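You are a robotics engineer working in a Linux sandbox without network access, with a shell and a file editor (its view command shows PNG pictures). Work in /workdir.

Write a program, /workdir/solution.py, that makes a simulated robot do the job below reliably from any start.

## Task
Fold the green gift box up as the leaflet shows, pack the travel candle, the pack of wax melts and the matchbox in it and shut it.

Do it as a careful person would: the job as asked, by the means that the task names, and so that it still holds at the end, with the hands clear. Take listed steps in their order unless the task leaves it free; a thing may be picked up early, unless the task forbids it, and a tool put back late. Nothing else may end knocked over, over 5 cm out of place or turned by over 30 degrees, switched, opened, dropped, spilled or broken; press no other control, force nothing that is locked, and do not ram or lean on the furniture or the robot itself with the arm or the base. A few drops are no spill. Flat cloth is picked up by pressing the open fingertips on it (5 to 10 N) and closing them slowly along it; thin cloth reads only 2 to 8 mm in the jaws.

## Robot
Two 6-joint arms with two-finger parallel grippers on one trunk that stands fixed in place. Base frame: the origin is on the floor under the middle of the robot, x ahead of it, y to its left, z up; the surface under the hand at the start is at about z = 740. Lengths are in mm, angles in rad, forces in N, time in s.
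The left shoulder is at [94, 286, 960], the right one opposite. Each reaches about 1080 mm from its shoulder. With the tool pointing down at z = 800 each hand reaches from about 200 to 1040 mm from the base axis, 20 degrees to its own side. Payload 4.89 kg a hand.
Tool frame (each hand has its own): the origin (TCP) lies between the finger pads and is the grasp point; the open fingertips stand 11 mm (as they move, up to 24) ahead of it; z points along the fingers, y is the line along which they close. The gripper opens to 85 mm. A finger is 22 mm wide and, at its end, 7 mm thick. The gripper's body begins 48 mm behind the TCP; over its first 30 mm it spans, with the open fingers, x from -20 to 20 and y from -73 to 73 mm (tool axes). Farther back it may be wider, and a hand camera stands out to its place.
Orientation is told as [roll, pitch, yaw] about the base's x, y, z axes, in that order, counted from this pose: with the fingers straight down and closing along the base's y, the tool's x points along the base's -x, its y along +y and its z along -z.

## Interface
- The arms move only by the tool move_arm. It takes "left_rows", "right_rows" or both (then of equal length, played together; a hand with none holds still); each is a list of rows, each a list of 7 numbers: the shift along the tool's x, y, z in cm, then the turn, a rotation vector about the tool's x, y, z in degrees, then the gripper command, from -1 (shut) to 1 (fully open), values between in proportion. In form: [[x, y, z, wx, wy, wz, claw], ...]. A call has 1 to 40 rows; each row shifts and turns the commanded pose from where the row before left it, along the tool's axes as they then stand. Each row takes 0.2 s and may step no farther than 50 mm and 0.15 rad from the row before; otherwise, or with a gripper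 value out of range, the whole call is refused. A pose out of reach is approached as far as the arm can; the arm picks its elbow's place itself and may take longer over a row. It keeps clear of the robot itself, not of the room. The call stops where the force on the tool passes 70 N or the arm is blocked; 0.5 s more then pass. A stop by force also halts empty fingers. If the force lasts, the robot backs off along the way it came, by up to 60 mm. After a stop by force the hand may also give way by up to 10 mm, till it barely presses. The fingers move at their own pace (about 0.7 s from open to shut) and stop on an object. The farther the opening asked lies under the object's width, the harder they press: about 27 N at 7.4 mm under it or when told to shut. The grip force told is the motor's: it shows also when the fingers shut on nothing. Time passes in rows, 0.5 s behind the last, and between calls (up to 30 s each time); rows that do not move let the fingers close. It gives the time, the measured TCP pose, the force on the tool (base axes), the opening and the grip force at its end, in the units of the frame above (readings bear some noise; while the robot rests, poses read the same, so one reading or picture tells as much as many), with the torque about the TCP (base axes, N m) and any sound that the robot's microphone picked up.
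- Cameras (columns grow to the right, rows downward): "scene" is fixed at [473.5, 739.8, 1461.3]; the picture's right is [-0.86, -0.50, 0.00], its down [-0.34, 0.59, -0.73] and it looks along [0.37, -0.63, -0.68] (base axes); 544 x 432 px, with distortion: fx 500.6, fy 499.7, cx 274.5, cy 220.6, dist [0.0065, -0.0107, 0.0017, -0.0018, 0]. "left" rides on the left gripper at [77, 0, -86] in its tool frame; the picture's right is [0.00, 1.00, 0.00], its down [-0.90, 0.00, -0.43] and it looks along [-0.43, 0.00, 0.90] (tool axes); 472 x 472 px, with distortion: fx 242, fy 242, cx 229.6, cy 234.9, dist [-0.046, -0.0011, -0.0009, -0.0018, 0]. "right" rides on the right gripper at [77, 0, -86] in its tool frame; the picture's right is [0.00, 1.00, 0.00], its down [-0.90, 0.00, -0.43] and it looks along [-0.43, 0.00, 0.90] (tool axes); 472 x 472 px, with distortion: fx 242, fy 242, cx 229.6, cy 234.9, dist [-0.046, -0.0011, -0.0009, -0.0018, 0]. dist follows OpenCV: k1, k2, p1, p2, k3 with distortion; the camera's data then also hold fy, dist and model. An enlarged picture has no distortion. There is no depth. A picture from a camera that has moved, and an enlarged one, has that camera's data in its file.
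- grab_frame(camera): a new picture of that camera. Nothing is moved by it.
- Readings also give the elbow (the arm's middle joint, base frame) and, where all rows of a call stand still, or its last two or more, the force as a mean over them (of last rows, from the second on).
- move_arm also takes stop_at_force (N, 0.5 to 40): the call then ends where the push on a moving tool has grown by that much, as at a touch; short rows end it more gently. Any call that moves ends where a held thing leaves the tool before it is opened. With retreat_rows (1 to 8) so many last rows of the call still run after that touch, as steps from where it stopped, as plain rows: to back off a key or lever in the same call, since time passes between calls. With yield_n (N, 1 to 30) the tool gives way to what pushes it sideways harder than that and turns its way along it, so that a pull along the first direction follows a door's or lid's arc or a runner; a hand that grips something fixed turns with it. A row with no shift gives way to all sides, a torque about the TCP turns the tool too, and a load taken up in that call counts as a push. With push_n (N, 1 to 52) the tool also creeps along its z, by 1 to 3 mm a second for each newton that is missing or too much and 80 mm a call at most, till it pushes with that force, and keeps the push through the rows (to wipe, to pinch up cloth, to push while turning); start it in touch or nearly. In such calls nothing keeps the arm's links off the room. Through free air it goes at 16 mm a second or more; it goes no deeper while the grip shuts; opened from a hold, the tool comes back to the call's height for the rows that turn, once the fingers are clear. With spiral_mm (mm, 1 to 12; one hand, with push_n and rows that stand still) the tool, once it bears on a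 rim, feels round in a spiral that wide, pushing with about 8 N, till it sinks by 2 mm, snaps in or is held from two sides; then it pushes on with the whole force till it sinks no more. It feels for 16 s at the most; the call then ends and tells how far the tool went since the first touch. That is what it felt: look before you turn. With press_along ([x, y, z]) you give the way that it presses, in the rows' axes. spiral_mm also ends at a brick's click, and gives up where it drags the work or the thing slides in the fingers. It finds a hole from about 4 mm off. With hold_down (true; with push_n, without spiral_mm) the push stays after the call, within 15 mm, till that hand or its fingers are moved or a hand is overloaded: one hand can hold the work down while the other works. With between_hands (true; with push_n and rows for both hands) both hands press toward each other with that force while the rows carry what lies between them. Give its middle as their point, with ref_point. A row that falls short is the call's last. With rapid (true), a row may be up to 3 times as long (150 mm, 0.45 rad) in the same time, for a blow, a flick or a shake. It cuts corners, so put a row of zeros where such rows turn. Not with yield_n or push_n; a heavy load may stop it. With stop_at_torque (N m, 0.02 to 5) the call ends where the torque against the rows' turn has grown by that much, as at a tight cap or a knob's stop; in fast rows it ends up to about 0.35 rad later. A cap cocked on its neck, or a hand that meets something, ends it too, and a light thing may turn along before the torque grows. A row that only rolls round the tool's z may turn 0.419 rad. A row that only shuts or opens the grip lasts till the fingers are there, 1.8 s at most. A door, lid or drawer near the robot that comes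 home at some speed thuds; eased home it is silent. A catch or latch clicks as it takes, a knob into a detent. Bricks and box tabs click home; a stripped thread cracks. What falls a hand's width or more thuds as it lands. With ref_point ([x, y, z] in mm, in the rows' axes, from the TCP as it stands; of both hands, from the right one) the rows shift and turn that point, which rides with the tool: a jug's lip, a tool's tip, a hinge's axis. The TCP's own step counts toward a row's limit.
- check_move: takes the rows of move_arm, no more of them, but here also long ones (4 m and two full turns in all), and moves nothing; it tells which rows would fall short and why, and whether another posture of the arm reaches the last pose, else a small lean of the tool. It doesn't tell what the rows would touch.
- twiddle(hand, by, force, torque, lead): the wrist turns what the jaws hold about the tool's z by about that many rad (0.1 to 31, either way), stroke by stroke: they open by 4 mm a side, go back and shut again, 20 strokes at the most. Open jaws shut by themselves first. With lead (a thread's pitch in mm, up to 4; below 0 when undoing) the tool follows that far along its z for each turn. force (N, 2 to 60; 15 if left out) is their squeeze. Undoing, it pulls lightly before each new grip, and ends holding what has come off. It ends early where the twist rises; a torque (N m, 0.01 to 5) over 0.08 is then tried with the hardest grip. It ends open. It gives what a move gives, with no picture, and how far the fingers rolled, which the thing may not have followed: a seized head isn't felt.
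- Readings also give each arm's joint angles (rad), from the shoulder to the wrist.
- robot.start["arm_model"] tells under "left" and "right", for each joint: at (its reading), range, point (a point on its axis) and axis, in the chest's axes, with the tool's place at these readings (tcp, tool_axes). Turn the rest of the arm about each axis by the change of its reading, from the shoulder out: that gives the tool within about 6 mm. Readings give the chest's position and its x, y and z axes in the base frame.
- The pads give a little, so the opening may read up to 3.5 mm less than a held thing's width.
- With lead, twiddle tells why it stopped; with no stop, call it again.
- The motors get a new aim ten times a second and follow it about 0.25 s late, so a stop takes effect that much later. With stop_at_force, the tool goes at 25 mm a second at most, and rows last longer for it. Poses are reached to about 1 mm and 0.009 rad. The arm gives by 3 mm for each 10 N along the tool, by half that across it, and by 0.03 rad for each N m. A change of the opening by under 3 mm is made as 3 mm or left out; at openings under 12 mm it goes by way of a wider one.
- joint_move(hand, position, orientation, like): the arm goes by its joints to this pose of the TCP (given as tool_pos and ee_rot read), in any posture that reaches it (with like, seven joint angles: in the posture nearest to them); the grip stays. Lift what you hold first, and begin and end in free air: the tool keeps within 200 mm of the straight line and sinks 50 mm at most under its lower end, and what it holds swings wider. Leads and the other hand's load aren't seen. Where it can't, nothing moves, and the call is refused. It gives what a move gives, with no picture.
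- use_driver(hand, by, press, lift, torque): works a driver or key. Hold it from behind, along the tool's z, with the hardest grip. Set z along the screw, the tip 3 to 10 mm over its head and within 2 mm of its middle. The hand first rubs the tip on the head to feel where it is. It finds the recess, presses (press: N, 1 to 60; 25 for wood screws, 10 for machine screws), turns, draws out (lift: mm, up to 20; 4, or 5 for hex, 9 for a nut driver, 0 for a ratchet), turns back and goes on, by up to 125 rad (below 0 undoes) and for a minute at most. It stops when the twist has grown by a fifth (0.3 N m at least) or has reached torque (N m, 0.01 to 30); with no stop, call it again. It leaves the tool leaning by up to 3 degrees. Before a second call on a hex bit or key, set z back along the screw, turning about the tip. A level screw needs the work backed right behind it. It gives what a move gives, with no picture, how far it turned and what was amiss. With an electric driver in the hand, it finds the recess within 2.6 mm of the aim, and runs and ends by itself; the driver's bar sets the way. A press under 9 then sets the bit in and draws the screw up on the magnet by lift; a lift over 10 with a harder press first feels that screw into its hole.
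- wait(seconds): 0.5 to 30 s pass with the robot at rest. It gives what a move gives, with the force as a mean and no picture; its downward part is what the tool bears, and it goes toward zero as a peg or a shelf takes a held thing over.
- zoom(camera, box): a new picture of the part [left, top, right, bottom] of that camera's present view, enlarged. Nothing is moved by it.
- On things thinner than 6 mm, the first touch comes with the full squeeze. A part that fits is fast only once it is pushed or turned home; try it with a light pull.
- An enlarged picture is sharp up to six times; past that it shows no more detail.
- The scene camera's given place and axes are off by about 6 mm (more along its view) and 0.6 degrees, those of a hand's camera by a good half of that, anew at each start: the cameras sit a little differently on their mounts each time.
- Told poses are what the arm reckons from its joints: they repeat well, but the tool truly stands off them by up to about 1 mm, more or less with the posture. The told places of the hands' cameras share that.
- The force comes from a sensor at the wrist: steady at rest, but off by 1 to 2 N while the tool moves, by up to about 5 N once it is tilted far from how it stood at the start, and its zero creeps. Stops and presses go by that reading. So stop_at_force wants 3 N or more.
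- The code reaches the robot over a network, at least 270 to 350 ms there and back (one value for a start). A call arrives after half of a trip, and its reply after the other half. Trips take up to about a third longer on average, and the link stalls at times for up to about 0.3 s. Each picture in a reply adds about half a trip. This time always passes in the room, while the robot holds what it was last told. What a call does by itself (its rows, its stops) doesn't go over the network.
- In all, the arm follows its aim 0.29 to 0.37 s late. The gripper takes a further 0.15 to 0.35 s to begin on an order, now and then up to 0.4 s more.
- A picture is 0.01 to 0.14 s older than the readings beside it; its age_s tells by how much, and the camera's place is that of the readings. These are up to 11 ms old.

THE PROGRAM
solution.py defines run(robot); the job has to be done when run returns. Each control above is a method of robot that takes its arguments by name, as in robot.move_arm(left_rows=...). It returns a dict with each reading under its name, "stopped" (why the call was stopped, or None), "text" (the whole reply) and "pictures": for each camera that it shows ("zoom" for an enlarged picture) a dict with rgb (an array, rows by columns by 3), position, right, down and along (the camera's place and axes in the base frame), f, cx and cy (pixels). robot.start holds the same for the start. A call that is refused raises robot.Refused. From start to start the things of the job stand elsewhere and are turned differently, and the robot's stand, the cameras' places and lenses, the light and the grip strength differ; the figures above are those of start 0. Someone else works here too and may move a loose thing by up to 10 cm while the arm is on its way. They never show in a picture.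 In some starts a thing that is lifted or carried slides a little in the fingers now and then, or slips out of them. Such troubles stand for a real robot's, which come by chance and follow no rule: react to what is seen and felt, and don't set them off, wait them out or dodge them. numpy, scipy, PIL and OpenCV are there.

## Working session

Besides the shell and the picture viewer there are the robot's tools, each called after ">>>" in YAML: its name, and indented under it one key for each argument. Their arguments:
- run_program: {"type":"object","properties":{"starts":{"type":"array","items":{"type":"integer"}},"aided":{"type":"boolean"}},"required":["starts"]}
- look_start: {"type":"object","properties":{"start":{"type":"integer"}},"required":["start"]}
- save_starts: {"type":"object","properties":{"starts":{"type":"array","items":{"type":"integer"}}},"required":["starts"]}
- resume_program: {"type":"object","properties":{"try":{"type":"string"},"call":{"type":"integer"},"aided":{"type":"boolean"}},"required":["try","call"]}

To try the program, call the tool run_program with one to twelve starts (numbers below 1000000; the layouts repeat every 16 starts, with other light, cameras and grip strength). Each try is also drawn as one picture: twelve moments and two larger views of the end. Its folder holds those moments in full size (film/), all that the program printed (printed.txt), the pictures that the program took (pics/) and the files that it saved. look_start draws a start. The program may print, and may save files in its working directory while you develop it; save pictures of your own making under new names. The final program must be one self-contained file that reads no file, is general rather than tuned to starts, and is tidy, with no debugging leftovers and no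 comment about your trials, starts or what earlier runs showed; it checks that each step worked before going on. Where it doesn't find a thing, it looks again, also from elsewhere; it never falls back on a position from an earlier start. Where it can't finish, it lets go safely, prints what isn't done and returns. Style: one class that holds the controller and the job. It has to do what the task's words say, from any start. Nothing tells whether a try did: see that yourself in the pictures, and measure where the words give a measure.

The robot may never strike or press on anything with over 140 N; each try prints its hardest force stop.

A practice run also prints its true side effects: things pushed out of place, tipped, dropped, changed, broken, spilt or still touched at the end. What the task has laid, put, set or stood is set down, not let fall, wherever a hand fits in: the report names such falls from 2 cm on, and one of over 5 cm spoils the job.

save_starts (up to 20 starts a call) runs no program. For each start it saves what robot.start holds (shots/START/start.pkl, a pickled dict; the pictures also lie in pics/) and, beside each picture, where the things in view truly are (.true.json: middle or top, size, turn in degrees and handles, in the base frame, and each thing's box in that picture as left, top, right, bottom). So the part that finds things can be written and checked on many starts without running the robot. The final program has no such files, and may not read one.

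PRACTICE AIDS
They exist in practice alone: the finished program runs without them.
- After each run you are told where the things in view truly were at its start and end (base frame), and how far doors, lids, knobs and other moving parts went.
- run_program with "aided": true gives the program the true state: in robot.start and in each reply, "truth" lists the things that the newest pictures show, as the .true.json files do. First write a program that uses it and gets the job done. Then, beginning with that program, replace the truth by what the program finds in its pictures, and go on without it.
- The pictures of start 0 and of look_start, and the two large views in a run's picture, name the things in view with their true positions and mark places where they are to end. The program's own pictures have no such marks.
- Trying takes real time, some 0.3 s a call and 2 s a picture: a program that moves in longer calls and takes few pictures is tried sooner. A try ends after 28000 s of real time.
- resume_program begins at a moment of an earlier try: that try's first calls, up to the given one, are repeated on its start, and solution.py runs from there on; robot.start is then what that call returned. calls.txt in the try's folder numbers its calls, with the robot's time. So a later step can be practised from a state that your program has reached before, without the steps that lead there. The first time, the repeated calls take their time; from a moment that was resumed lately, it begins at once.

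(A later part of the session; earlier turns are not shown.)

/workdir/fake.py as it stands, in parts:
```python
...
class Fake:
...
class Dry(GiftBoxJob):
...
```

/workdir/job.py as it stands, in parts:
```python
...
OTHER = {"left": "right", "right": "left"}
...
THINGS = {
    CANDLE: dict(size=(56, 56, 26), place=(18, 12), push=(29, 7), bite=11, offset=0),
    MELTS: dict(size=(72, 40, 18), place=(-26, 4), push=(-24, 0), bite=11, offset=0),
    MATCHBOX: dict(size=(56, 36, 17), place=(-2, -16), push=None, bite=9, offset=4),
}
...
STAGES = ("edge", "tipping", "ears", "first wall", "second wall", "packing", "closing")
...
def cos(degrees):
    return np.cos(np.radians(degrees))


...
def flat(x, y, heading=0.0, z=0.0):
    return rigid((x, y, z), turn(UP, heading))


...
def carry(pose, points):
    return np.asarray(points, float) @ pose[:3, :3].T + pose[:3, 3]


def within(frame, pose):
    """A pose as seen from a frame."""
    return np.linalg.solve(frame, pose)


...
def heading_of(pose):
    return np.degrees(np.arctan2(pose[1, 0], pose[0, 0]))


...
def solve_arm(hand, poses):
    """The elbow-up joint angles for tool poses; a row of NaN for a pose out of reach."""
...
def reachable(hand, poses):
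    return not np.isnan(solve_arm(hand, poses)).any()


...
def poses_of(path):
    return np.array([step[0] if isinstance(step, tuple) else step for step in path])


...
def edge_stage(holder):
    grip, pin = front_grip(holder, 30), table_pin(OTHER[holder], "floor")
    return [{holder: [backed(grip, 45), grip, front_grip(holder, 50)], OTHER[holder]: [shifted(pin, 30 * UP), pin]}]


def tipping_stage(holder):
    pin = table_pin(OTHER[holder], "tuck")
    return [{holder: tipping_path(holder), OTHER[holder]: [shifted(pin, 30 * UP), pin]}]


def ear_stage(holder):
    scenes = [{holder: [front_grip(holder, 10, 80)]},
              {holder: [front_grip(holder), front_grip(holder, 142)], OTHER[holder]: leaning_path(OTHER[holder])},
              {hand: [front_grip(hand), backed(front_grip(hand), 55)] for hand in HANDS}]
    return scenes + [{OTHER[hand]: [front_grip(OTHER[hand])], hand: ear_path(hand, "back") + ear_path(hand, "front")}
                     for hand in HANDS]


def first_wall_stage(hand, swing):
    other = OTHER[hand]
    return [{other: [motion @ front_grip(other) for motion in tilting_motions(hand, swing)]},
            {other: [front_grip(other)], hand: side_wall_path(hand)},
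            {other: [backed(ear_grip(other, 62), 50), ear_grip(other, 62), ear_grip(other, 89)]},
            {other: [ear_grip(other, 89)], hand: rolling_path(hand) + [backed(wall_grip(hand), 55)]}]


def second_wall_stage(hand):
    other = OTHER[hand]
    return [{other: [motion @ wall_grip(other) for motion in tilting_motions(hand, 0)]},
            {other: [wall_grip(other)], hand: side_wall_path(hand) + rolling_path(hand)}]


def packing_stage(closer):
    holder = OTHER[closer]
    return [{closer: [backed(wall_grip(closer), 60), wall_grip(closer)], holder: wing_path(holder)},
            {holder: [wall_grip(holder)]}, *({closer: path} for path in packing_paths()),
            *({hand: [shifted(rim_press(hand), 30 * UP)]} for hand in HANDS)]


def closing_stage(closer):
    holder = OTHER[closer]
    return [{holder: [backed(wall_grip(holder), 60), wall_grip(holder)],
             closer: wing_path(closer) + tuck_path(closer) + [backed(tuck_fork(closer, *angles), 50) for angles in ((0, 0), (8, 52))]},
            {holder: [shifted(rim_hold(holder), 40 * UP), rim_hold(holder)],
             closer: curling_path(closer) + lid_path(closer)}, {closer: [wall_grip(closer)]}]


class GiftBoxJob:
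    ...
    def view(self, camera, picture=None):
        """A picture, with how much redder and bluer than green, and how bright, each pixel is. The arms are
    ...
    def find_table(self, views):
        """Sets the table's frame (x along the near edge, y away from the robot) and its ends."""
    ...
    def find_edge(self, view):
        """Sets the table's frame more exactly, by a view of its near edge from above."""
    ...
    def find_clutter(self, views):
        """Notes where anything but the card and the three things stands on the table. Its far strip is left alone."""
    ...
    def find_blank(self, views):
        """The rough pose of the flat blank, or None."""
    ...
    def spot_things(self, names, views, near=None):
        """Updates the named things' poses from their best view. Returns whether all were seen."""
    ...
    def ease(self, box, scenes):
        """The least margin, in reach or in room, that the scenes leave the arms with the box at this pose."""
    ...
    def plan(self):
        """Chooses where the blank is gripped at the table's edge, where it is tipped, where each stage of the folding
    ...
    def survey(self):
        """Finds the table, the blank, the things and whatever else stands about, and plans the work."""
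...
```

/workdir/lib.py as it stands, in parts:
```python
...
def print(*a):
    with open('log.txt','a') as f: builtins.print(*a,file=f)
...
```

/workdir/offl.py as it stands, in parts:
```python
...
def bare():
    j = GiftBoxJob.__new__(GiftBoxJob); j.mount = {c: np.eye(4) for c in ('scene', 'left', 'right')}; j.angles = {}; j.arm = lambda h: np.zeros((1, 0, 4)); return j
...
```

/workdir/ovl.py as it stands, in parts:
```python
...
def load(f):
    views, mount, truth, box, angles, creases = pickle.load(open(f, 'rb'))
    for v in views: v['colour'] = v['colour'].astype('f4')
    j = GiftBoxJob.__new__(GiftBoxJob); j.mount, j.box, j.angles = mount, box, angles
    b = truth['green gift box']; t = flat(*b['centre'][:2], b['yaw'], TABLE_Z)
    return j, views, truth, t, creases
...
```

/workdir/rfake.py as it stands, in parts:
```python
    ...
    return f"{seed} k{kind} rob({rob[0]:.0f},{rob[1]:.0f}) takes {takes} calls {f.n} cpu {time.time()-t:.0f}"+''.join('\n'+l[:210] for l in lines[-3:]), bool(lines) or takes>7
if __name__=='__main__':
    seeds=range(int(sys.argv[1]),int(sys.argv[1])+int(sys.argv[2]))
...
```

```bash
cd /workdir && cat rfake.py | head -60; ls shots | sort -n | tr '\n' ' '; nproc; cat > planstat.py <<'EOF'
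"""plan margins per layout:  python3 planstat.py starts..."""
import sys
from fake import *
from multiprocessing import Pool
def slack(box, scenes):
    e = min(np.nanmin(solve_arm(h, box @ poses_of(p))[:, 2]) for sc in scenes for h, p in sc.items())
    return 817*(1-np.cos(e/2))
def fails(box, scenes):
    bad = 0
    for dx, dy, da in [(4,0,0),(-4,0,0),(0,4,0),(0,-4,0),(0,0,1.2),(0,0,-1.2)]:
        bad += any(not reachable(h, box @ flat(dx, dy, da) @ poses_of(p)) for sc in scenes for h, p in sc.items())
    return bad
def one(a):
    n, dx = a
    f = Fake(n); j = Dry(f); plan = j.plan
    def shifted_plan(): j.ends = j.ends + dx; plan()
    j.plan = shifted_plan
    j.survey(); H = j.holder
    S = dict(zip(STAGES, (edge_stage(H), tipping_stage(H), ear_stage(H), first_wall_stage(H, j.swing), second_wall_stage(OTHER[H]), packing_stage(j.closer), closing_stage(j.closer))))
    out = f'{n:3d}{dx:+3d} {H[0]}{j.closer[0]}{j.swing:2d} '
    for k in STAGES:
        w = within(j.table, j.places[k]); sc = [{h: poses_of(p) for h, p in s.items()} for s in S[k]]
        out += f'| {w[0,3]:4.0f},{w[1,3]:3.0f},{heading_of(w):3.0f} r{min(99,slack(j.places[k], S[k])):2.0f} m{j.ease(j.places[k], sc):2.0f}' + ('!%d' % fails(j.places[k], S[k]) if fails(j.places[k], S[k]) else '  ')
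    return out
if __name__ == '__main__':
    with Pool(4) as p:
        for line in p.imap(one, [(int(a), dx) for a in sys.argv[1:] for dx in (-10, 0, 10)]): print(line, flush=True)
EOF
time python3 planstat.py 0 1 2 3 4 5 6 7 8 9 10 11 12 13 14 15
```

```text
"""dry run on random layouts: python3 rfake.py first count"""
from fake import *
import io, contextlib
from multiprocessing import Pool
def one(seed):
    g=np.random.default_rng(seed); U=g.uniform
    kind=g.choice(5,p=[.55,.25,.12,.08,0]) if seed<1000 else seed//1000-1
    rob,base=[((U(120,270),U(-640,-570),90),0),((U(120,270),U(-640,-570),134),13),((U(650,780),U(-340,-270),134),8),((U(-80,120),U(-640,-570),90),0),((U(120,270),U(-640,-570),46),0)][kind]
    if base==0: base=int(g.choice([0,1,2,3,4,5,7,9,10,11,12,15]))
    f=Fake(base); tb=np.linalg.inv(flat(*rob)); tb[2,3]=TABLE_Z
    while 1:
        b=flat(U(-80,140),U(100,230),g.choice([U(-60,60),U(-180,180)])); P=carry(b,card_points({}))
        if P[:,1].min()>0 and P[:,1].max()<440: break
    put=lambda n,p: f.T.__setitem__(n,dict(centre=(tb@p)[:3,3],yaw=heading_of(tb@p)))
    put('green gift box',b); done=[]
    for n,xs in ((CANDLE,(-420,-120)),(MELTS,(150,440)),(MATCHBOX,(110,440))):
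        for _ in range(999):
            p=flat(U(*xs),U(50,420),U(-180,180)); w=(tb@p)[:2,3]
            if np.linalg.norm(P[:,:2]-p[:2,3],axis=1).min()>45 and all(gap(p,q)>90 for q in done) and np.linalg.norm(w)<1120 and min(np.linalg.norm(w-(60,s*420)) for s in (-1,1))<1020: break
        put(n,p); done.append(p)
    class R(Dry):
        def find_table(s,v): s.table,s.ends=tb,vec(-600,600); return True
    j=R(f); out=io.StringIO(); t=time.time()
    with contextlib.redirect_stdout(out):
        try:
            for what,step in j.steps(): step()
            j.stand_clear()
        except Exception as e: print('   FAIL',what,repr(e),[f'{x.name}:{x.lineno}' for x in traceback.extract_tb(e.__traceback__)][-3:])
    o=out.getvalue(); takes=o.count('take '); lines=[l for l in re.sub(r'   take \S+ \S+ lean \S+ \S+ True','',o).split('\n') if l.strip()]
    return f"{seed} k{kind} rob({rob[0]:.0f},{rob[1]:.0f}) takes {takes} calls {f.n} cpu {time.time()-t:.0f}"+''.join('\n'+l[:210] for l in lines[-3:]), bool(lines) or takes>7
if __name__=='__main__':
    seeds=range(int(sys.argv[1]),int(sys.argv[1])+int(sys.argv[2]))
    with Pool(os.cpu_count()) as p: res=p.map(one,seeds,1)
    for r,bad in res:
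        if bad: print(r)
    print(sum(b for _,b in res),'of',len(res),'flagged')
0 1 2 3 4 5 6 7 8 9 10 11 12 13 14 15 16 17 19 24 29 30 41 408 1029 2002 3006 50011 777777 2
  0-10 rl 0 |  -62, 26, -0 r99 m28  |  -62,  0, -7 r24 m28  |  -62,105,-10 r31 m28  |  -62,105,-10 r99 m28  |  -62,105, 20 r21 m28  |  -62,105, -0 r77 m28  |  -62,105, -0 r98 m28  
  0 +0 rl 0 |  -52, 26, -0 r99 m28  |  -52,  0, -7 r28 m28  |  -52,105,-10 r36 m28  |  -52,105,-10 r99 m28  |  -52,105, 20 r30 m28  |  -52,105, -0 r80 m28  |  -52,105, -0 r99 m28  
  0+10 rl 0 |  -72, 26, -0 r99 m28  |  -72,  0, -7 r19 m28  |  -72,105,-10 r27 m28  |  -72,105,-10 r98 m28  |  -72,105, 25 r35 m28  |  -72,105, -0 r74 m28  |  -72,105, -0 r96 m28  
  1-10 rl 0 |  -49, 26,  0 r99 m28  |  -49,  0,-15 r22 m28  |  -49,105,-10 r19 m28  |  -49,105,-10 r86 m28  |  -49,105, 25 r19 m28  |  -49,105,  0 r68 m28  |  -49,105,  0 r87 m28  
  1 +0 rl 0 |  -39, 26,  0 r99 m28  |  -39,  0,-15 r21 m28  |  -39,105,-10 r23 m28  |  -39,105,-10 r93 m28  |  -39,105, 25 r28 m28  |  -39,105,  0 r71 m28  |  -39,105,  0 r90 m28  
  1+10 rl 0 |  -29, 26,  0 r99 m28  |  -29,  0, -7 r20 m28  |  -29,105,-10 r28 m28  |  -29,105,-10 r99 m28  |  -29,105, 25 r37 m28  |  -29,105,  0 r75 m28  |  -29,105,  0 r92 m28  
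  2-10 rl 0 |   40, 26,  0 r99 m28  |   70,-20, -8 r21 m28  |   40,105,-15 r21 m28  |   40,105,-15 r80 m28  |   40,105, 25 r24 m28  |   40,105,  0 r42 m28  |   40,105,  0 r51 m28  
  2 +0 ll65 |   50, 26,  0 r99 m28  |  -10,-20,-15 r35 m28  |  -10,105,  0 r57 m28  |  -10,105,  0 r21 m28  |  -10,105,  0 r34 m28  |  -10,105,  0 r24 m28  |  -10,105,  0 r39 m28  
  2+10 rl 0 |   60, 26,  0 r99 m28  |   90,-20, -8 r20 m28  |   60,105,-15 r26 m28  |   60,105,-15 r92 m28  |   60,105, 20 r19 m28  |   60,105,  0 r48 m28  |   60,105,  0 r55 m28  
  3-10 ll 0 |   76, 26,  0 r99 m28  |   76,-20, -7 r30 m28  |   76,105,  0 r46 m28  |  106,105, 25 r21 m28  |  106,105,  0 r93 m28  |  106,105,  0 r51 m28  |  106,105,  0 r53 m28  
  3 +0 ll30 |   86, 26,  0 r99 m28  |   86,-20, -7 r34 m28  |   86,105,  0 r45 m28  |   86,105,  0 r22 m28  |   86,105,  0 r81 m28  |   86,105,  0 r45 m28  |   86,105,  0 r49 m28  
  3+10 ll30 |   96, 26,  0 r99 m28  |   96,-20, -7 r35 m28  |   96,105,  0 r44 m28  |   96,105,  0 r30 m28  |   96,105,  0 r87 m28  |   96,105,  0 r48 m28  |   96,105,  0 r51 m28  
  4-10 rl 0 |    0, 26, -0 r99 m28  |    0,  0, -7 r20 m28  |    0,105,-10 r28 m28  |    0,105,-10 r96 m28  |    0,105, 25 r30 m28  |    0,105, -0 r76 m28  |    0,105, -0 r95 m28  
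  4 +0 rl 0 |   10, 26, -0 r99 m28  |   10,  0, -7 r25 m28  |   10,105,-10 r33 m28  |   10,105,-10 r99 m28  |   10,105, 25 r39 m28  |   10,105, -0 r80 m28  |   10,105, -0 r97 m28  
  4+10 rl 0 |  -10, 26, -0 r99 m28  |  -10,  0,-15 r27 m28  |  -10,105,-10 r23 m28  |  -10,105,-10 r89 m28  |  -10,105, 25 r21 m28  |  -10,105, -0 r72 m28  |  -10,105, -0 r92 m28  
  5-10 rl 0 | -123, 26,  0 r99 m28  | -123,  0,-15 r18 m27  | -123,105,-20 r21 m28  | -123,105,-20 r50 m28  |  -63,105, 25 r22 m28  |  -63,105,  0 r65 m28  |  -63,105,  0 r85 m28  
  5 +0 rl 0 | -113, 26,  0 r99 m28  | -113,  0,-15 r18 m28  | -113,105,-20 r24 m28  | -113,105,-20 r57 m28  |  -53,105, 25 r31 m28  |  -53,105,  0 r68 m28  |  -53,105,  0 r87 m28  
  5+10 rl 0 | -103, 26,  0 r99 m28  | -103,  0,-15 r18 m28  | -103,105,-15 r20 m28  | -103,105,-15 r62 m28  |  -13,105, 15 r19 m28  |  -13,105,  0 r81 m28  |  -13,105,  0 r96 m28  
  6-10 ll 0 |   63, 26, -0 r99 m28  |   63, -0, -8 r20 m28  |   33,105, -0 r57 m28  |   93,105, 25 r22 m28  |   93,105, -0 r99 m28  |   93,105, -0 r61 m28  |   93,105, -0 r60 m28  
  6 +0 rl 0 |   43, 26, -0 r99 m28  |   73,-20, -8 r22 m28  |   43,105,-15 r23 m28  |   43,105,-15 r80 m28  |   43,105, 25 r22 m28  |   43,105, -0 r45 m28  |   43,105, -0 r50 m28  
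  6+10 rl 0 |   53, 26, -0 r99 m28  |   83,-20, -8 r22 m28  |   53,105,-15 r24 m28  |   53,105,-15 r87 m28  |   53,105, 25 r30 m28  |   53,105, -0 r49 m28  |   53,105, -0 r52 m28  
  7-10 rl 0 |   11, 26, -0 r99 m28  |  101,  0, -0 r54 m28  |  101,105, -0 r56 m28  |   71,105, -0 r99 m28  |   71,105, -0 r28 m28  |   71,105, -0 r99 m28  |   71,105, -0 r99 m28  
  7 +0 rl 0 |   21, 26, -0 r99 m27  |   81, -0, -0 r47 m28  |   81,105, -0 r49 m28  |   81,105, -0 r99 m28  |   81,105, -0 r36 m28  |   81,105, -0 r99 m28  |   81,105, -0 r95 m28  
  7+10 rl 0 |    1, 26, -0 r99 m28  |   91, -0, -0 r50 m28  |   91,105, -0 r53 m28  |   91,105, -0 r99 m28  |   91,105, -0 r45 m28  |   91,105, -0 r99 m28  |   91,105, -0 r92 m28  
  8-10 rl 0 |  145, 26,  0 r99 m28  |  235,  0, 30 r28 m28  |  145,105, 25 r22 m28  |  145,105, 25 r99 m28  |  175,105, 55 r19 m28  |  175,105, 35 r99 m28  |  175,105, 35 r42 m28  
  8 +0 rl 0 |  125, 26,  0 r95 m28  |  245,  0, 30 r34 m28  |  125,105, 30 r21 m28  |  125,105,  0 r99 m28  |  125,105, 65 r19 m28  |  155,105, 35 r99 m28  |  155,105, 35 r26 m28  
  8+10 rl 0 |  135, 26,  0 r99 m28  |  225,  0, 30 r22 m28  |  135,105, 30 r30 m28  |  135,105,  0 r99 m28  |  135,105, 65 r28 m28  |  165,105, 35 r99 m28  |  165,105, 35 r34 m28  
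  9-10 ll30 |  -61, 26,  0 r99 m28  |  -61,  0, -7 r23 m28  |  -61,105,  0 r55 m28  |  -61,105,  0 r38 m28  |  -61,105,  0 r94 m28  |  -61,105,  0 r52 m28  |  -61,105,  0 r64 m28  
  9 +0 ll30 |  -51, 26,  0 r99 m28  |  -51,  0, -7 r25 m28  |  -51,105,  0 r53 m28  |  -51,105,  0 r46 m28  |  -51,105,  0 r99 m28  |  -51,105,  0 r54 m28  |  -51,105,  0 r66 m28  
  9+10 ll30 |  -41, 26,  0 r99 m28  |  -41,  0, -7 r23 m28  |  -41,105,  0 r52 m28  |  -41,105,  0 r54 m28  |  -41,105,  0 r99 m28  |  -41,105,  0 r57 m28  |  -41,105,  0 r67 m28  
 10-10 rl 0 |   36, 26, -0 r99 m28  |   36,  0, -0 r29 m28  |   36,105, -0 r31 m28  |   36,105, -0 r99 m28  |   36,105, -0 r21 m28  |   36,105, -0 r99 m28  |   36,105, -0 r99 m28  
 10 +0 rl 0 |   16, 26, -0 r99 m28  |   16,  0, -0 r22 m28  |   16,105, -0 r24 m28  |   16,105, -0 r99 m28  |   16,105,  5 r29 m28  |   16,105,  5 r66 m28  |   16,105,  5 r99 m28  
 10+10 rl 0 |   26, 26, -0 r99 m28  |   26,  0, -0 r25 m28  |   26,105, -0 r28 m28  |   26,105, -0 r99 m28  |   26,105,  5 r37 m28  |   26,105,  5 r68 m28  |   26,105,  5 r99 m28  
 11-10 rl 0 | -224, 26,  0 r99 m28  | -224,  0,-15 r27 m28  | -224,105,-10 r25 m28  | -224,105,-10 r93 m28  | -224,105, 25 r26 m28  | -224,105,  0 r74 m28  | -224,105,  0 r93 m28  
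 11 +0 rl 0 | -214, 26,  0 r99 m28  | -214,  0, -7 r23 m28  | -214,105,-10 r30 m28  | -214,105,-10 r99 m28  | -214,105, 25 r35 m28  | -214,105,  0 r78 m28  | -214,105,  0 r96 m28  
 11+10 rl 0 | -204, 26,  0 r99 m28  | -204,  0, -7 r27 m28  | -204,105,-10 r35 m28  | -204,105,-10 r99 m28  | -204,105, 20 r20 m28  | -204,105,  0 r81 m28  | -204,105,  0 r98 m28  
 12-10 rl 0 |  165, 26,  0 r99 m27  |  195,  0,  0 r53 m28  |  195,105,  0 r56 m28  |  135,105,  0 r99 m28  |  135,105,  0 r22 m28  |  135,105,  0 r99 m28  |  135,105,  0 r99 m28  
 12 +0 rl 0 |  145, 26,  0 r99 m28  |  205,  0,  0 r56 m28  |  205,105,  0 r59 m28  |  145,105,  0 r99 m28  |  145,105,  0 r30 m28  |  145,105,  0 r99 m28  |  145,105,  0 r99 m28  
 12+10 rl 0 |  155, 26,  0 r99 m28  |  185,  0,  0 r50 m28  |  185,105,  0 r52 m28  |  155,105,  0 r99 m28  |  155,105,  0 r39 m28  |  155,105,  0 r99 m28  |  155,105,  0 r95 m28  
 13-10 rr30 | -245, 26, -0 r62 m28  |  -95,  0, 53 r50 m28  |   -5,105, 30 r40 m28  |  -35, 68, 15 r21 m28  |  -35, 68, 15 r37 m28  |   -5, 90, 30 r16 m24  |   -5, 90, 30 r99 m12  
 13 +0 rr30 | -235, 26, -0 r65 m28  | -115,  0, 53 r45 m28  |    5,105, 30 r40 m28  |  -25, 68, 15 r19 m28  |  -25, 68, 15 r36 m28  |    5, 90, 30 r17 m25  |    5, 90, 30 r99 m17  
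 13+10 rr30 | -225, 26, -0 r67 m28  | -105,  0, 53 r48 m28  |   15,105, 30 r41 m27  |  -45, 68, 15 r22 m28  |  -45, 68, 15 r39 m28  |  -15, 90, 30 r14 m22  |  -15, 90, 30 r99 m 9  
 14-10 rr30 |   14, 26, -0 r58 m28  |   74,  0, 52 r21 m28  |   74, 90, 30 r19 m28  |   74, 78, 25 r23 m28  |   74, 90, 20 r21 m28  |  194, 90, 35 r31 m28  |  194, 90, 35 r99 m28  
 14 +0 rr30 |   24, 26, -0 r60 m28  |   84,  0, 52 r24 m28  |   84, 90, 30 r22 m28  |   84, 78, 25 r21 m28  |   84, 90, 20 r20 m28  |  204, 90, 35 r33 m28  |  204, 90, 35 r99 m28  
 14+10 rr30 |    4, 26, -0 r55 m28  |   94,  0, 52 r27 m28  |   94, 90, 30 r24 m28  |   94, 78, 25 r19 m28  |   94, 90, 20 r20 m28  |  184, 90, 35 r29 m28  |  184, 90, 35 r99 m28  
 15-10 rl 0 |   55, 26, -0 r99 m25  |   55,  0, -7 r36 m28  |   55,105, -5 r21 m28  |   55,105, -5 r99 m28  |   55,105, 20 r37 m28  |   55,105, -0 r88 m28  |   55,105, -0 r99 m28  
 15 +0 rl 0 |   65, 26, -0 r99 m25  |   65,  0, -7 r41 m28  |   65,105, -5 r26 m28  |   65,105, -5 r99 m28  |   65,105, 15 r21 m28  |   65,105, -0 r91 m28  |   65,105, -0 r99 m28  
 15+10 rl 0 |   45, 26, -0 r99 m26  |   45,  0, -7 r32 m28  |   45,105,-10 r39 m28  |   45,105,-10 r99 m28  |   45,105, 20 r28 m28  |   45,105, -0 r85 m28  |   45,105, -0 r99 m28  
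   3 ['travel:791', 'look:880', 'roam:1166', 'survey:1247'] {'right room': (-124, 0)}
   3 ['travel:791', 'look:880', 'roam:1166', 'survey:1247'] {'right room': (-124, 0)}
   3 ['travel:791', 'look:880', 'roam:1166', 'survey:1247'] {'right room': (-124, 0)}
real	1m9.097s
user	2m12.877s
sys	0m0.438s
```

```bash
cd /workdir && cat offl.py; ls runs/064_start509/pics | head -24; cat parts/d_see.py
```

```text
"""offline views from a run's pics folder"""
import sys, glob, json
from PIL import Image
from job import *
np.set_printoptions(precision=1, suppress=True, linewidth=200)
def bare():
    j = GiftBoxJob.__new__(GiftBoxJob); j.mount = {c: np.eye(4) for c in ('scene', 'left', 'right')}; j.angles = {}; j.arm = lambda h: np.zeros((1, 0, 4)); return j
def pic(j, run, n, camera):
    f = glob.glob(f'/workdir/runs/{run}/pics/{n:03d}_*.png')[0]; d = json.load(open(f[:-3]+'json')); d['rgb'] = np.array(Image.open(f).convert('RGB'))
    return j.view(camera, d)
000_left.json
000_left.png
000_right.json
000_right.png
000_scene.json
000_scene.png
002_zoom.json
002_zoom.png
005_zoom.json
005_zoom.png
006_scene.json
006_scene.png
008_zoom.json
008_zoom.png
009_scene.json
009_scene.png
013_zoom.json
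013_zoom.png
027_zoom.json
027_zoom.png
037_zoom.json
037_zoom.png
039_zoom.json
039_zoom.png

    # ------------------------------------------------------------------ seeing

    def view(self, camera, picture=None):
        """A picture, with how much redder and bluer than green, and how bright, each pixel is. The arms are
        blacked out."""
        picture = picture or self.robot.grab_frame(camera=camera)["pictures"][camera]
        light = np.log(cv2.GaussianBlur(picture["rgb"].astype(np.float32), (0, 0), 0.7) + 8)
        colour = np.dstack([light[..., 0] - light[..., 1], light[..., 2] - light[..., 1], np.exp(light.max(2))])
        view = dict(picture, camera=camera, colour=colour, told=camera_pose(picture))
        around = np.array([(cos(a) * cos(b), sin(a) * cos(b), sin(b)) for a in range(0, 360, 45) for b in (-60, 0, 60)])
        for hand in HANDS:
            for ball in self.arm(hand)[0, :FIRST_HAND_BALL if hand == camera else FIRST_FINGER_BALL]:
                shell = ball[:3] + around * (ball[3] * 1.15 + 4)
                if carry(np.linalg.inv(view["told"]), shell)[:, 2].min() > 15:
                    cv2.fillConvexPoly(colour, cv2.convexHull(np.int32(self.project(view, shell))), (0, 0, 0))
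        return view

    def close_up(self, camera, target, radius):
        """An enlarged view of what lies within `radius` of the target."""
        picture = self.first_pictures[camera]
        told = camera_pose(picture) if camera == "scene" else self.pose(camera) @ self.on_hand[camera]
        middle = self.project(dict(picture, camera=camera, told=told), target)
        half, size = picture["f"] * radius / np.linalg.norm(target - told[:3, 3]), vec(*picture["rgb"].shape[1::-1])
        half = np.minimum(half, size / 2)
        middle = np.clip(middle, half, size - half)
        box = [int(edge) for edge in np.r_[middle - half, middle + half]]
        return self.view(camera, self.robot.zoom(camera=camera, box=box)["pictures"]["zoom"])

    def look(self, hand, target, radius, way, distance, camera=(0, 0, 0)):
        """A close-up of the target from about `distance` away in the direction `way`, if it can be with the camera on
        the hand's side `camera`; None if the hand gets nowhere near."""
        ways = np.array([unit(way)] + [(cos(a) * cos(up), sin(a) * cos(up), sin(up))
                                       for up in (25, 38, 51, 64, 77) for a in range(0, 360, 20 + 20 * (up > 70))])
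        poses, costs = [], []
        for towards, share in itertools.product(ways[ways @ ways[0] > 0.4], (1, 0.8, 1.3)):
            aimed = tool((0, 0, 0), -towards, X + 0.1 * Y)[:3, :3]
            for roll in range(0, 360, 30):
                axes = aimed @ turn(UP, roll)
                poses.append(rigid(target + towards * distance * share - axes @ HAND_CAMERA, axes))
                costs.append(5 * np.linalg.norm(towards - ways[0]) + 4 * abs(share - 1) - 3 * axes[:, 0] @ camera)
        joints = solve_arm(hand, poses)
        costs = np.where(joints[:, 2] > 0.4, costs + abs(joints - self.joints(hand)) @ LEVERS / 700, np.inf)
        near, beside, tries = self.loose_points(), self.arm(OTHER[hand]), 0
        for k in np.argsort(costs)[:min(400, np.isfinite(costs).sum())]:
            arm = place_arm(hand, joints[k], self.jaw[hand])[1]
            sight = as_balls(np.linspace(carry(poses[k], HAND_CAMERA), target, 8)[:-2], 20)
            hindered = OTHER[hand] in self.busy and min(room_between(arm, beside) - 25, room_between(beside, sight)) < 0
            if self.room(arm, near) > 30 and not hindered and tries < 4:
                try:
                    self.travel(hand, poses[k])
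                except RuntimeError:
                    tries += 1
                    continue
                self.make_way(OTHER[hand], sight + (0, 0, 0, 40))
                return self.close_up(hand, target, radius)
        return None

    def eye(self, view):
        return view["told"] @ self.mount[view["camera"]]

    def project(self, view, points):
        local = carry(np.linalg.inv(self.eye(view)), points)
        x, y = (local[..., k] / np.maximum(local[..., 2], 1e-3) for k in (0, 1))
        x, y = np.clip(x, -1.6, 1.6), np.clip(y, -1.6, 1.6)
        k1, k2, p1, p2, k3 = view.get("dist", np.zeros(5))
        r2 = x * x + y * y
        gain = 1 + r2 * (k1 + r2 * (k2 + r2 * k3))
        x, y = x * gain + 2 * p1 * x * y + p2 * (r2 + 2 * x * x), y * gain + p1 * (r2 + 2 * y * y) + 2 * p2 * x * y
        return np.stack([view["cx"] + view["f"] * x, view["cy"] + view.get("fy", view["f"]) * y], axis=-1)

    @staticmethod
    def sample(view, pixels):
        return cv2.remap(view["colour"], pixels.astype(np.float32), None, cv2.INTER_LINEAR)

    def colours(self, view, points):
        return self.sample(view, self.project(view, points))

    def find_table(self, views):
        """Sets the table's frame (x along the near edge, y away from the robot) and its ends."""
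        points = grid(np.arange(0, 1500, 5.0), np.arange(-1300, 1300, 5.0), TABLE_Z)
        seen = [self.colours(view, points) for view in views]
        wood = np.any([cv2.morphologyEx(np.uint8(is_wood(c)), cv2.MORPH_OPEN, disc(3)) for c in seen], axis=0)
        card = np.any([is_card(c) for c in seen], axis=0)
        count, labels, stats, _ = cv2.connectedComponentsWithStats(
            cv2.morphologyEx(np.uint8(wood | card), cv2.MORPH_CLOSE, disc(4)))
        if count < 2 or stats[1:, cv2.CC_STAT_AREA].max() < 4000:
            return False
        top = (labels == 1 + stats[1:, cv2.CC_STAT_AREA].argmax()) & (cv2.morphologyEx(np.uint8(wood), cv2.MORPH_CLOSE, disc(4)) > 0)
        floor = np.any([c[..., 2] > 30 for c in seen], axis=0) & ~card & ~top
        rim = points[top & (cv2.erode(np.uint8(top), disc(1)) == 0) & (cv2.dilate(np.uint8(floor), disc(1)) > 0)]
        best = 0
        for heading in np.arange(-160, -20, 0.5):
            axes = turn(UP, heading)
            depth, (low, high) = rim @ axes[:, 1], np.percentile(points[top][::7] @ axes, (1, 99), axis=0)
            for offset in np.arange(low[1] - 30, low[1] + 30, 3):
                on_edge = abs(depth - offset) < 6
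                # The near edge is one of the long sides.
                if on_edge.sum() > best and (high - low).argmax() == 0:
                    best, edge = on_edge.sum(), rim[on_edge, :2]
        if best < 50:
            return False
        dx, dy, x, y = cv2.fitLine(np.float32(edge), cv2.DIST_HUBER, 0, 0.01, 0.01).ravel()
        self.table = flat(x, y, np.degrees(np.arctan2(dy, dx)) + 180 * (dy > 0), TABLE_Z)
        self.ends = np.percentile(carry(np.linalg.inv(self.table), points[top])[:, 0], [0.3, 99.7])
        return True

    def find_edge(self, view):
        """Sets the table's frame more exactly, by a view of its near edge from above."""
        xs, ys = np.arange(*self.ends, 4.0), np.arange(-50, 50.0)
        colour = self.colours(view, carry(self.table, grid(xs, ys)))
        wood = np.float32(is_wood(colour))
        floor = (1 - wood) * ~is_card(colour) * (colour[..., 2] > 25)
        step = cv2.blur(wood, (1, 13))[13:] * cv2.blur(floor, (1, 13))[:-13]
        seen = step.max(0) > 0.7
        if seen.sum() < 40:
            return False
        edge = np.c_[xs, ys[step.argmax(0)] + 6.5][seen]
        dx, dy, x, y = cv2.fitLine(np.float32(edge), cv2.DIST_HUBER, 0, 0.01, 0.01).ravel()
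        self.table = self.table @ flat(0, y - x * dy / dx, np.degrees(np.arctan(dy / dx)))
        return True

    def find_clutter(self, views):
        """Notes where anything but the card and the three things stands on the table. Its far strip is left alone."""
        cells = grid(np.arange(self.ends[0] + 40, self.ends[1] - 40, 5.0), np.arange(60, 550, 5.0))
        points = carry(self.table, cells)
        seen = [self.colours(view, points) for view in views]
        free = [is_wood(c) for c in seen] + [np.linalg.norm(points - pose[:3, 3], axis=2) < 65 for pose in self.things.values()]
        free.append(cKDTree(self.loose_points()).query(points)[0] < 30)
        taken = np.any([c[..., 2] > 30 for c in seen], axis=0) & ~np.any(free, axis=0)
        taken = cv2.morphologyEx(np.uint8(taken), cv2.MORPH_OPEN, disc(3)) > 0
        self.clutter = cKDTree(np.vstack([cells[taken], cells[-1]])[:, :2])

    def find_blank(self, views):
        """The rough pose of the flat blank, or None."""
        xs, ys = np.arange(0, 1500, 6.0), np.arange(-1200, 1200, 6.0)
        seen = [self.colours(view, grid(xs, ys, TABLE_Z + CARD)) for view in views]
        votes = np.float32(np.where(np.any([is_wood(c) for c in seen], axis=0), -1,
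                                    np.any([is_card(c) for c in seen], axis=0)))
        best, pose = 0.55, None
        for heading in range(0, 360, 4):
            shape = np.zeros((101, 101), np.float32)
            for name in PANELS:
                cv2.fillPoly(shape, [np.int32(np.round(carry(flat(300, 300, heading), outline_of(name))[:, :2] / 6))], 1)
            _, score, _, (column, row) = cv2.minMaxLoc(cv2.filter2D(votes, -1, shape / shape.sum(),
                                                                    borderType=cv2.BORDER_CONSTANT))
            if score > best:
                best, pose = score, flat(xs[column], ys[row], heading, TABLE_Z)
        return pose

    def silhouette(self, view, box, angles, scale=1.0):
        shape = np.zeros(np.int32(scale * vec(*view["colour"].shape[:2])), np.uint8)
        for name in PANELS:
            corners = self.project(view, carry(box @ folded(name, angles), outline_of(name)))
            cv2.fillPoly(shape, [np.int32(corners * scale * 8)], 1, shift=3)
        return shape

    def search_box(self, views, creases):
        """Shifts, turns and bends the model until it covers the green in the views best. Returns pose and angles."""
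        def unpack(values):
            bent = {name: self.angles.get(name, 0.0) + change for name, change in zip(creases, values[3:])}
            return self.box @ flat(*values[:3]), {**self.angles, **bent}

        def cover(values):
            total = sum((vote * self.silhouette(view, *unpack(values), 0.3)).sum() for view, vote in zip(views, votes))
            return total / green - 1e-4 * abs(values).sum()

        votes = [cv2.resize(np.float32(np.where(is_card(view["colour"]), 1, -1.0 * (view["colour"][..., 2] > 32))),
                            self.silhouette(view, self.box, {}, 0.3).shape[::-1], interpolation=cv2.INTER_AREA)
                 for view in views]
        green = sum(np.maximum(vote, 0).sum() for vote in votes) + 1
        values = np.zeros(3 + len(creases))
        best = cover(values)
        for step in (4, 40, 40, 16, 16, 16, 6, 6):
            for change in np.diag([1, 1, 0.4] + [1] * len(creases)) * step:
                for trial in (values + change, values - change):
                    score = cover(trial)
                    if score > best:
                        best, values = score, trial
        return unpack(values)

    def outline_matches(self, view, box, angles, reach):
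        """Pairs the card's outline, as the model has it, with green edges up to `reach` pixels away. Gives the
        matched points' indices, edge pixels and outward normals, and how many points were in plain view."""
        frames = {name: box @ folded(name, angles) for name in PANELS}
        shape = self.silhouette(view, box, angles)
        pixels, ahead = (self.project(view, np.vstack([carry(frames[name], points + step * ways)
                                                       for name, (points, ways) in EDGES.items()])) for step in (0, 1))
        normals = unit((ahead - pixels)[:, ::-1] * (1, -1) + 1e-9)
        sides = np.float32(pixels[:, None] + normals[:, None] * vec(-5, -2.5, 2.5, 5)[:, None])
        covered = cv2.remap(shape, sides, None, cv2.INTER_NEAREST) > 0
        index = np.flatnonzero((covered == (1, 1, 0, 0)).all(1) | (covered == (0, 0, 1, 1)).all(1))
        if len(index) == 0:
            return index, pixels[index], normals[index], 0
        pixels, normals = pixels[index], normals[index] * np.where(covered[index, :1], 1, -1)
        steps = np.arange(-reach - 3, reach + 3.1, 0.5)
        colour = self.sample(view, pixels[:, None] + normals[:, None] * steps[:, None])
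        card, lit = is_card(colour), colour[..., 2] > 32
        green = np.clip(0.1 - colour[..., 0], 0, 0.5)
        fall = green[:, :-12] + green[:, 3:-9] - green[:, 9:-3] - green[:, 12:]
        fall *= card[:, :-12] & ~card[:, 12:] & lit[:, 12:]
        at = (fall * (1 - 0.4 * abs(steps[6:-6]) / reach)).argmax(1)
        rows = np.arange(len(index))[:, None]
        found = fall[rows[:, 0], at] > 0.3
        slope = np.maximum(0, -np.diff(green[rows, at[:, None] + np.arange(13)])) ** 2 + 1e-9
        offset = steps[at] + slope @ (np.arange(12) / 2 + 0.25) / slope.sum(1)
        middle = len(steps) // 2
        plain = (lit | card)[:, middle - 6] & lit[:, middle + 6]
        return index[found], (pixels + normals * offset[:, None])[found], normals[found], plain.sum()

    def fit_box(self, views, box, angles, creases, cameras):
        """Fits the box's pose, the named creases and the named cameras' mounts to the card's outline in the views.
        Returns the pose, the angles and the share of the outline that agrees."""
        def unpack(values):
            for camera, error in zip(cameras, values[4 + len(creases):].reshape(-1, 6)):
                self.mount[camera] = rigid(error[:3], cv2.Rodrigues(np.radians(error[3:]))[0])
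            bent = {name: angles.get(name, 0.0) + change for name, change in zip(creases, values[4:])}
            return box @ flat(*values[:3]), {**angles, **bent}

        def misses(values):
            pose, bent = unpack(values)
            points = np.vstack([carry(pose @ folded(name, bent), EDGES[name][0]) for name in PANELS])
            return np.concatenate([dot(self.project(view, points[index]) - pixels, normals) + values[3]
                                   for view, (index, pixels, normals, _) in zip(views, matches)])

        def cost(values):
            miss = misses(values)
            return np.r_[np.sign(miss) * scale * np.sqrt(np.log1p((miss / scale) ** 2)), 2 * values / spread]

        spread = np.r_[60, 60, 20, 0.5, [12] * len(creases), np.tile([3, 3, 3, 0.35, 0.35, 0.35], len(cameras))]
        values = np.zeros(len(spread))
        for reach in (20, 10, 6, 4):
            matches, scale = [self.outline_matches(view, *unpack(values), reach) for view in views], reach / 4
            values = least_squares(cost, values, max_nfev=15).x
        agree = np.sum(abs(misses(values)) < 2.5) / max(60, sum(match[3] for match in matches))
        return *unpack(values), agree

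    def locate_box(self, *vantages, creases=()):
        """Measures the box's pose and the named creases. A vantage is a hand, the direction in the box's frame that
        it looks from, and optionally the side for its camera. Where the views don't agree with the model, the hands
        look again from farther away."""
        points = card_points(self.angles)
        middle = (points.min(0) + points.max(0)) / 2
        radius = np.linalg.norm(points - middle, axis=1).max() + 20
        for farther, swing, enough in ((1, 0, 0.65), (1.35, 35, 0.6), (1.35, -35, 0.55), (1, 0, 0.5)):
            target, axes, views = carry(self.box, middle), self.box[:3, :3] @ turn(UP, swing), []
            for hand, way, *camera in vantages:
                views.append(self.look(hand, target, radius * farther, axes @ way, (200 + 0.75 * radius) * farther,
                                       *(axes @ side for side in camera)))
            views = [view for view in views if view] + [self.close_up("scene", target, radius * farther + 40)]
            if farther > 1 and self.angles.get("back", 0) < 10:
                blank = self.find_blank(views)
                self.box = self.box if blank is None else blank
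            mounts, cameras = dict(self.mount), [] if self.calibrated else sorted({view["camera"] for view in views})
            box, angles, agree = self.fit_box(views, *self.search_box(views, creases), creases, cameras)
            if agree > enough:
                self.note_box(box)
                self.angles = angles
                return views
            self.mount = mounts
        raise RuntimeError("the box cannot be made out")

    def note_box(self, box):
        """What is packed moves with the box."""
        self.things.update({name: box @ within(self.box, self.things[name]) for name in self.packed})
        self.box = box

    def spot_thing(self, name, view, near=None):
        """The pose of a thing's middle, x along its length, and how well it shows; or None."""
        height = THINGS[name]["size"][2]
        cell = 2.0 if near is None else 1.0
        if near is None:
            points = carry(self.table, grid(np.arange(*self.ends, cell), np.arange(-20, 640, cell), height))
        else:
            points = grid(*(np.arange(-170, 170, cell) + near[k, 3] for k in (0, 1)), TABLE_Z + height)
        colour = self.colours(view, points)
        for shade in (0,) if near is None else (0, 0.1, 0.2):
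            mask = cv2.morphologyEx(np.uint8(is_thing(name, colour, shade)), cv2.MORPH_CLOSE, disc(5 / cell))
            mask = cv2.morphologyEx(mask, cv2.MORPH_OPEN, disc(4 / cell))
            finds = [self.match_patch(name, view, np.float32(points[rim[:, 0, 1], rim[:, 0, 0], :2]), cell)
                     for rim in cv2.findContours(mask, cv2.RETR_EXTERNAL, cv2.CHAIN_APPROX_NONE)[0]]
            if any(finds):
                return max(filter(None, finds), key=lambda find: find[1])
        return None

    def match_patch(self, name, view, rim, cell):
        """Takes a patch of the right colour for the thing's top. Gives the pose and how well it fits, or None."""
        length, width, height = THINGS[name]["size"]
        (x, y), sides, heading = cv2.minAreaRect(rim)
        pose = flat(x, y, heading + 90 * (sides[0] < sides[1]), TABLE_Z + height / 2)
        eye = within(pose, self.eye(view))[:3, 3]
        if name == CANDLE:
            ring = self.colours(view, carry(pose, [[(27 * cos(a), 27 * sin(a), height / 2) for a in range(0, 360, 10)]]))
            if np.mean(ring[..., 1] < -0.35) < 0.5:
                return None
            expected, flank, filled = (LABEL, LABEL), np.zeros(2), np.pi / 4
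        else:
            # The sides that face the camera widen the patch.
            expected, flank, filled = (length, width), height * abs(eye[:2]) / eye[2], 1.0
        excess = vec(max(sides), min(sides)) + cell - expected
        extra = np.clip(excess, 0, flank)
        miss = abs(excess - extra).max()
        if miss > 8 or cv2.contourArea(rim) < 0.75 * filled * sides[0] * sides[1]:
            return None
        return pose @ flat(*(-np.sign(eye[:2]) * extra / 2)), 1 / np.linalg.norm(eye) / (4 + miss)

    def spot_things(self, names, views, near=None):
        """Updates the named things' poses from their best view. Returns whether all were seen."""
        seen = 0
        for name in names:
            finds = [find for find in (self.spot_thing(name, view, near) for view in views if view) if find]
            if finds:
                pose, before = max(finds, key=lambda find: find[1])[0], self.things.get(name, np.eye(4))
                turned = 0 if name == CANDLE else wrap(2 * (heading_of(pose) - heading_of(before))) / 2
                self.things[name], seen = rigid(pose[:3, 3], before[:3, :3] @ turn(UP, turned)), seen + 1
        return seen == len(names)

    def spot_tumbled(self, name, view):
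        """Takes a patch in the box that is neither card nor a packed thing for a thing that has not landed flat."""
        cells = grid(np.arange(-78, 79, 2.0), np.arange(-44, 45, 2.0), 20)
        colour = self.colours(view, carry(self.box, cells))
        patch = ~is_card(colour) & (colour[..., 2] > 40) & (cKDTree(self.packed_points()).query(cells[..., :2])[0] > 10)
        patch = cv2.morphologyEx(np.uint8(patch), cv2.MORPH_OPEN, disc(2)) > 0
        if patch.sum() < 100:
            return False
        (x, y), sides, heading = cv2.minAreaRect(np.float32(cells[patch, :2]))
        self.things[name] = self.box @ flat(x, y, heading + 90 * (sides[0] < sides[1]), 20)
        return True

    def roam(self):
        """Views of the whole table from the free hands, from one place after another."""
        middle = self.ends.mean()
        for offset, depth, distance in ((260, 230, 520), (100, 330, 420), (420, 300, 420), (250, 100, 380)):
            for hand in HANDS:
                target = carry(self.table, (middle + SIDE[hand] * offset, depth, 0))
                for looker in (hand, OTHER[hand]):
                    view = looker not in self.busy and self.look(
                        looker, target, distance, self.table[:3, :3] @ (0, -0.45, 1), distance, -0.3 * self.table[:3, 1])
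                    if view:
                        yield view
                        break
```

```bash
cd /workdir && cat > /tmp/t.py <<'EOF'
import sys
sys.path.insert(0,'/workdir')
from offl import *
from planstat import slack
run='064_start509'
j=bare(); j.things={}; j.box=None; j.clutter=None
def p(n,c):
    f = glob.glob(f'/workdir/runs/{run}/pics/{n:03d}_{c}*.png')[0]; d = json.load(open(f[:-3]+'json')); d['rgb'] = np.array(Image.open(f).convert('RGB'))
    return j.view(c if c!='zoom' else 'left', d)
v=[p(0,'scene'),p(0,'left'),p(0,'right'),p(2,'zoom'),p(5,'zoom'),p(6,'scene')]
j.find_table(v); print(j.table[:2,3],heading_of(j.table),j.ends, carry(j.table,(j.ends[0],0,0)))
v+= [p(8,'zoom'),p(9,'scene')]
j.find_table(v); print(j.table[:2,3],heading_of(j.table),j.ends, carry(j.table,(j.ends[0],0,0)))
j.box=j.find_blank(v); j.spot_things(THINGS,v); j.find_clutter(v)
print(j.find_edge(p(13,'zoom'))); print(j.table[:2,3],heading_of(j.table),j.ends, carry(j.table,(j.ends[0],0,0)))
j.plan(); H=j.holder
S = dict(zip(STAGES, (edge_stage(H), tipping_stage(H), ear_stage(H), first_wall_stage(H, j.swing), second_wall_stage(OTHER[H]), packing_stage(j.closer), closing_stage(j.closer))))
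print(H,j.closer)
for k,P in j.places.items():
    w=within(j.table,P); sc = [{h: poses_of(p) for h, p in s.items()} for s in S[k]]
    print(k,P[:2,3],round(heading_of(P)),w[:2,3],round(heading_of(w)),round(slack(P,S[k])),round(j.ease(P,sc)))
import pickle
for r in ('063_start301',):
    d,n,T=pickle.load(open(f'runs/{r}/mark_7.pkl','rb')); print(d['table'][:2,3],heading_of(d['table']),d['ends'],carry(d['table'],(d['ends'][0],0,0)))
EOF
python3 /tmp/t.py; python3 - <<'EOF'
from PIL import Image
import glob
fs=sorted(glob.glob('/workdir/runs/064_start509/pics/*.png'))
print([f.split('/')[-1] for f in fs[-14:]])
EOF
```

```text
[ 343.8 -485.7] -133.145866394043 [-744.4  455.5] [852.9  57.4 740. ]
[ 336.6 -493. ] -133.15487289428714 [-754.6  445.3] [852.7  57.5 740. ]
False
[ 336.6 -493. ] -133.15487289428714 [-754.6  445.3] [852.7  57.5 740. ]
right right
edge [ 666.2 -178.9] -133 [-454.6   25.6] 0 70 28
tipping [ 544.9 -270.8] -81 [-304.6    0. ] 53 59 28
ears [ 559.9 -408.2] -103 [-214.6  105. ] 30 45 28
first wall [ 553.5 -361.1] -118 [-244.6   68. ] 15 22 28
second wall [ 553.5 -361.1] -118 [-244.6   68. ] 15 38 28
packing [ 569.5 -376.1] -103 [-244.6   90. ] 30 18 27
closing [ 569.5 -376.1] -103 [-244.6   90. ] 30 116 24
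[ 441.4 -399.3] -134.73256862786906 [-618.1  591.6] [876.4  39.9 740. ]
['287_zoom.png', '288_zoom.png', '291_zoom.png', '309_zoom.png', '310_zoom.png', '313_zoom.png', '322_zoom.png', '323_zoom.png', '325_zoom.png', '341_zoom.png', '342_zoom.png', '344_zoom.png', '358_zoom.png', '359_zoom.png']
```

View /workdir/runs/064_start509/film.png

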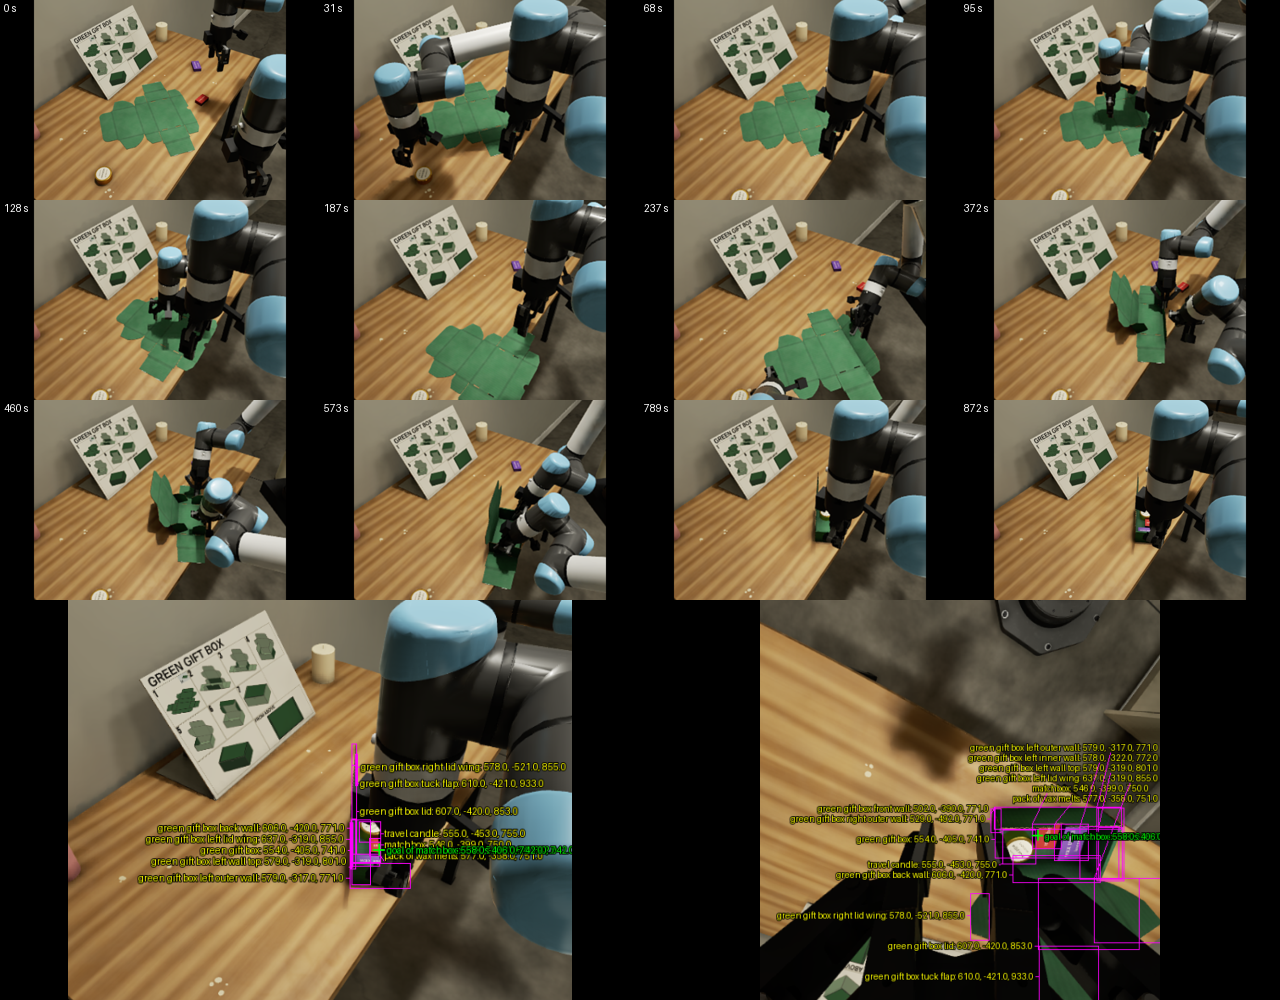

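```bash
cd /workdir && sed -i 's/^v+= .*$//; s/j.find_edge(p(13/j.find_edge(p(8/' /tmp/t.py && python3 /tmp/t.py
```

```text
[ 343.8 -485.7] -133.145866394043 [-744.4  455.5] [852.9  57.4 740. ]
[ 343.8 -485.7] -133.145866394043 [-744.4  455.5] [852.9  57.4 740. ]
True
[ 344.6 -486.5] -134.5772680711855 [-744.4  455.5] [867.1  43.7 740. ]
right right
edge [ 653.8 -209.3] -135 [-414.4   25.6] 0 60 28
tipping [ 551.3 -276.8] -82 [-294.4    0. ] 53 41 28
ears [ 541.9 -436. ] -105 [-174.4  105. ] 30 32 28
first wall [ 578.7 -345.9] -115 [-264.4   68. ] 20 23 28
second wall [ 578.7 -345.9] -115 [-264.4   68. ] 20 39 27
packing [ 552.2 -404.1] -105 [-204.4   90. ] 30 7 10
closing [ 552.2 -404.1] -105 [-204.4   90. ] 30 103 24
[ 441.4 -399.3] -134.73256862786906 [-618.1  591.6] [876.4  39.9 740. ]
```

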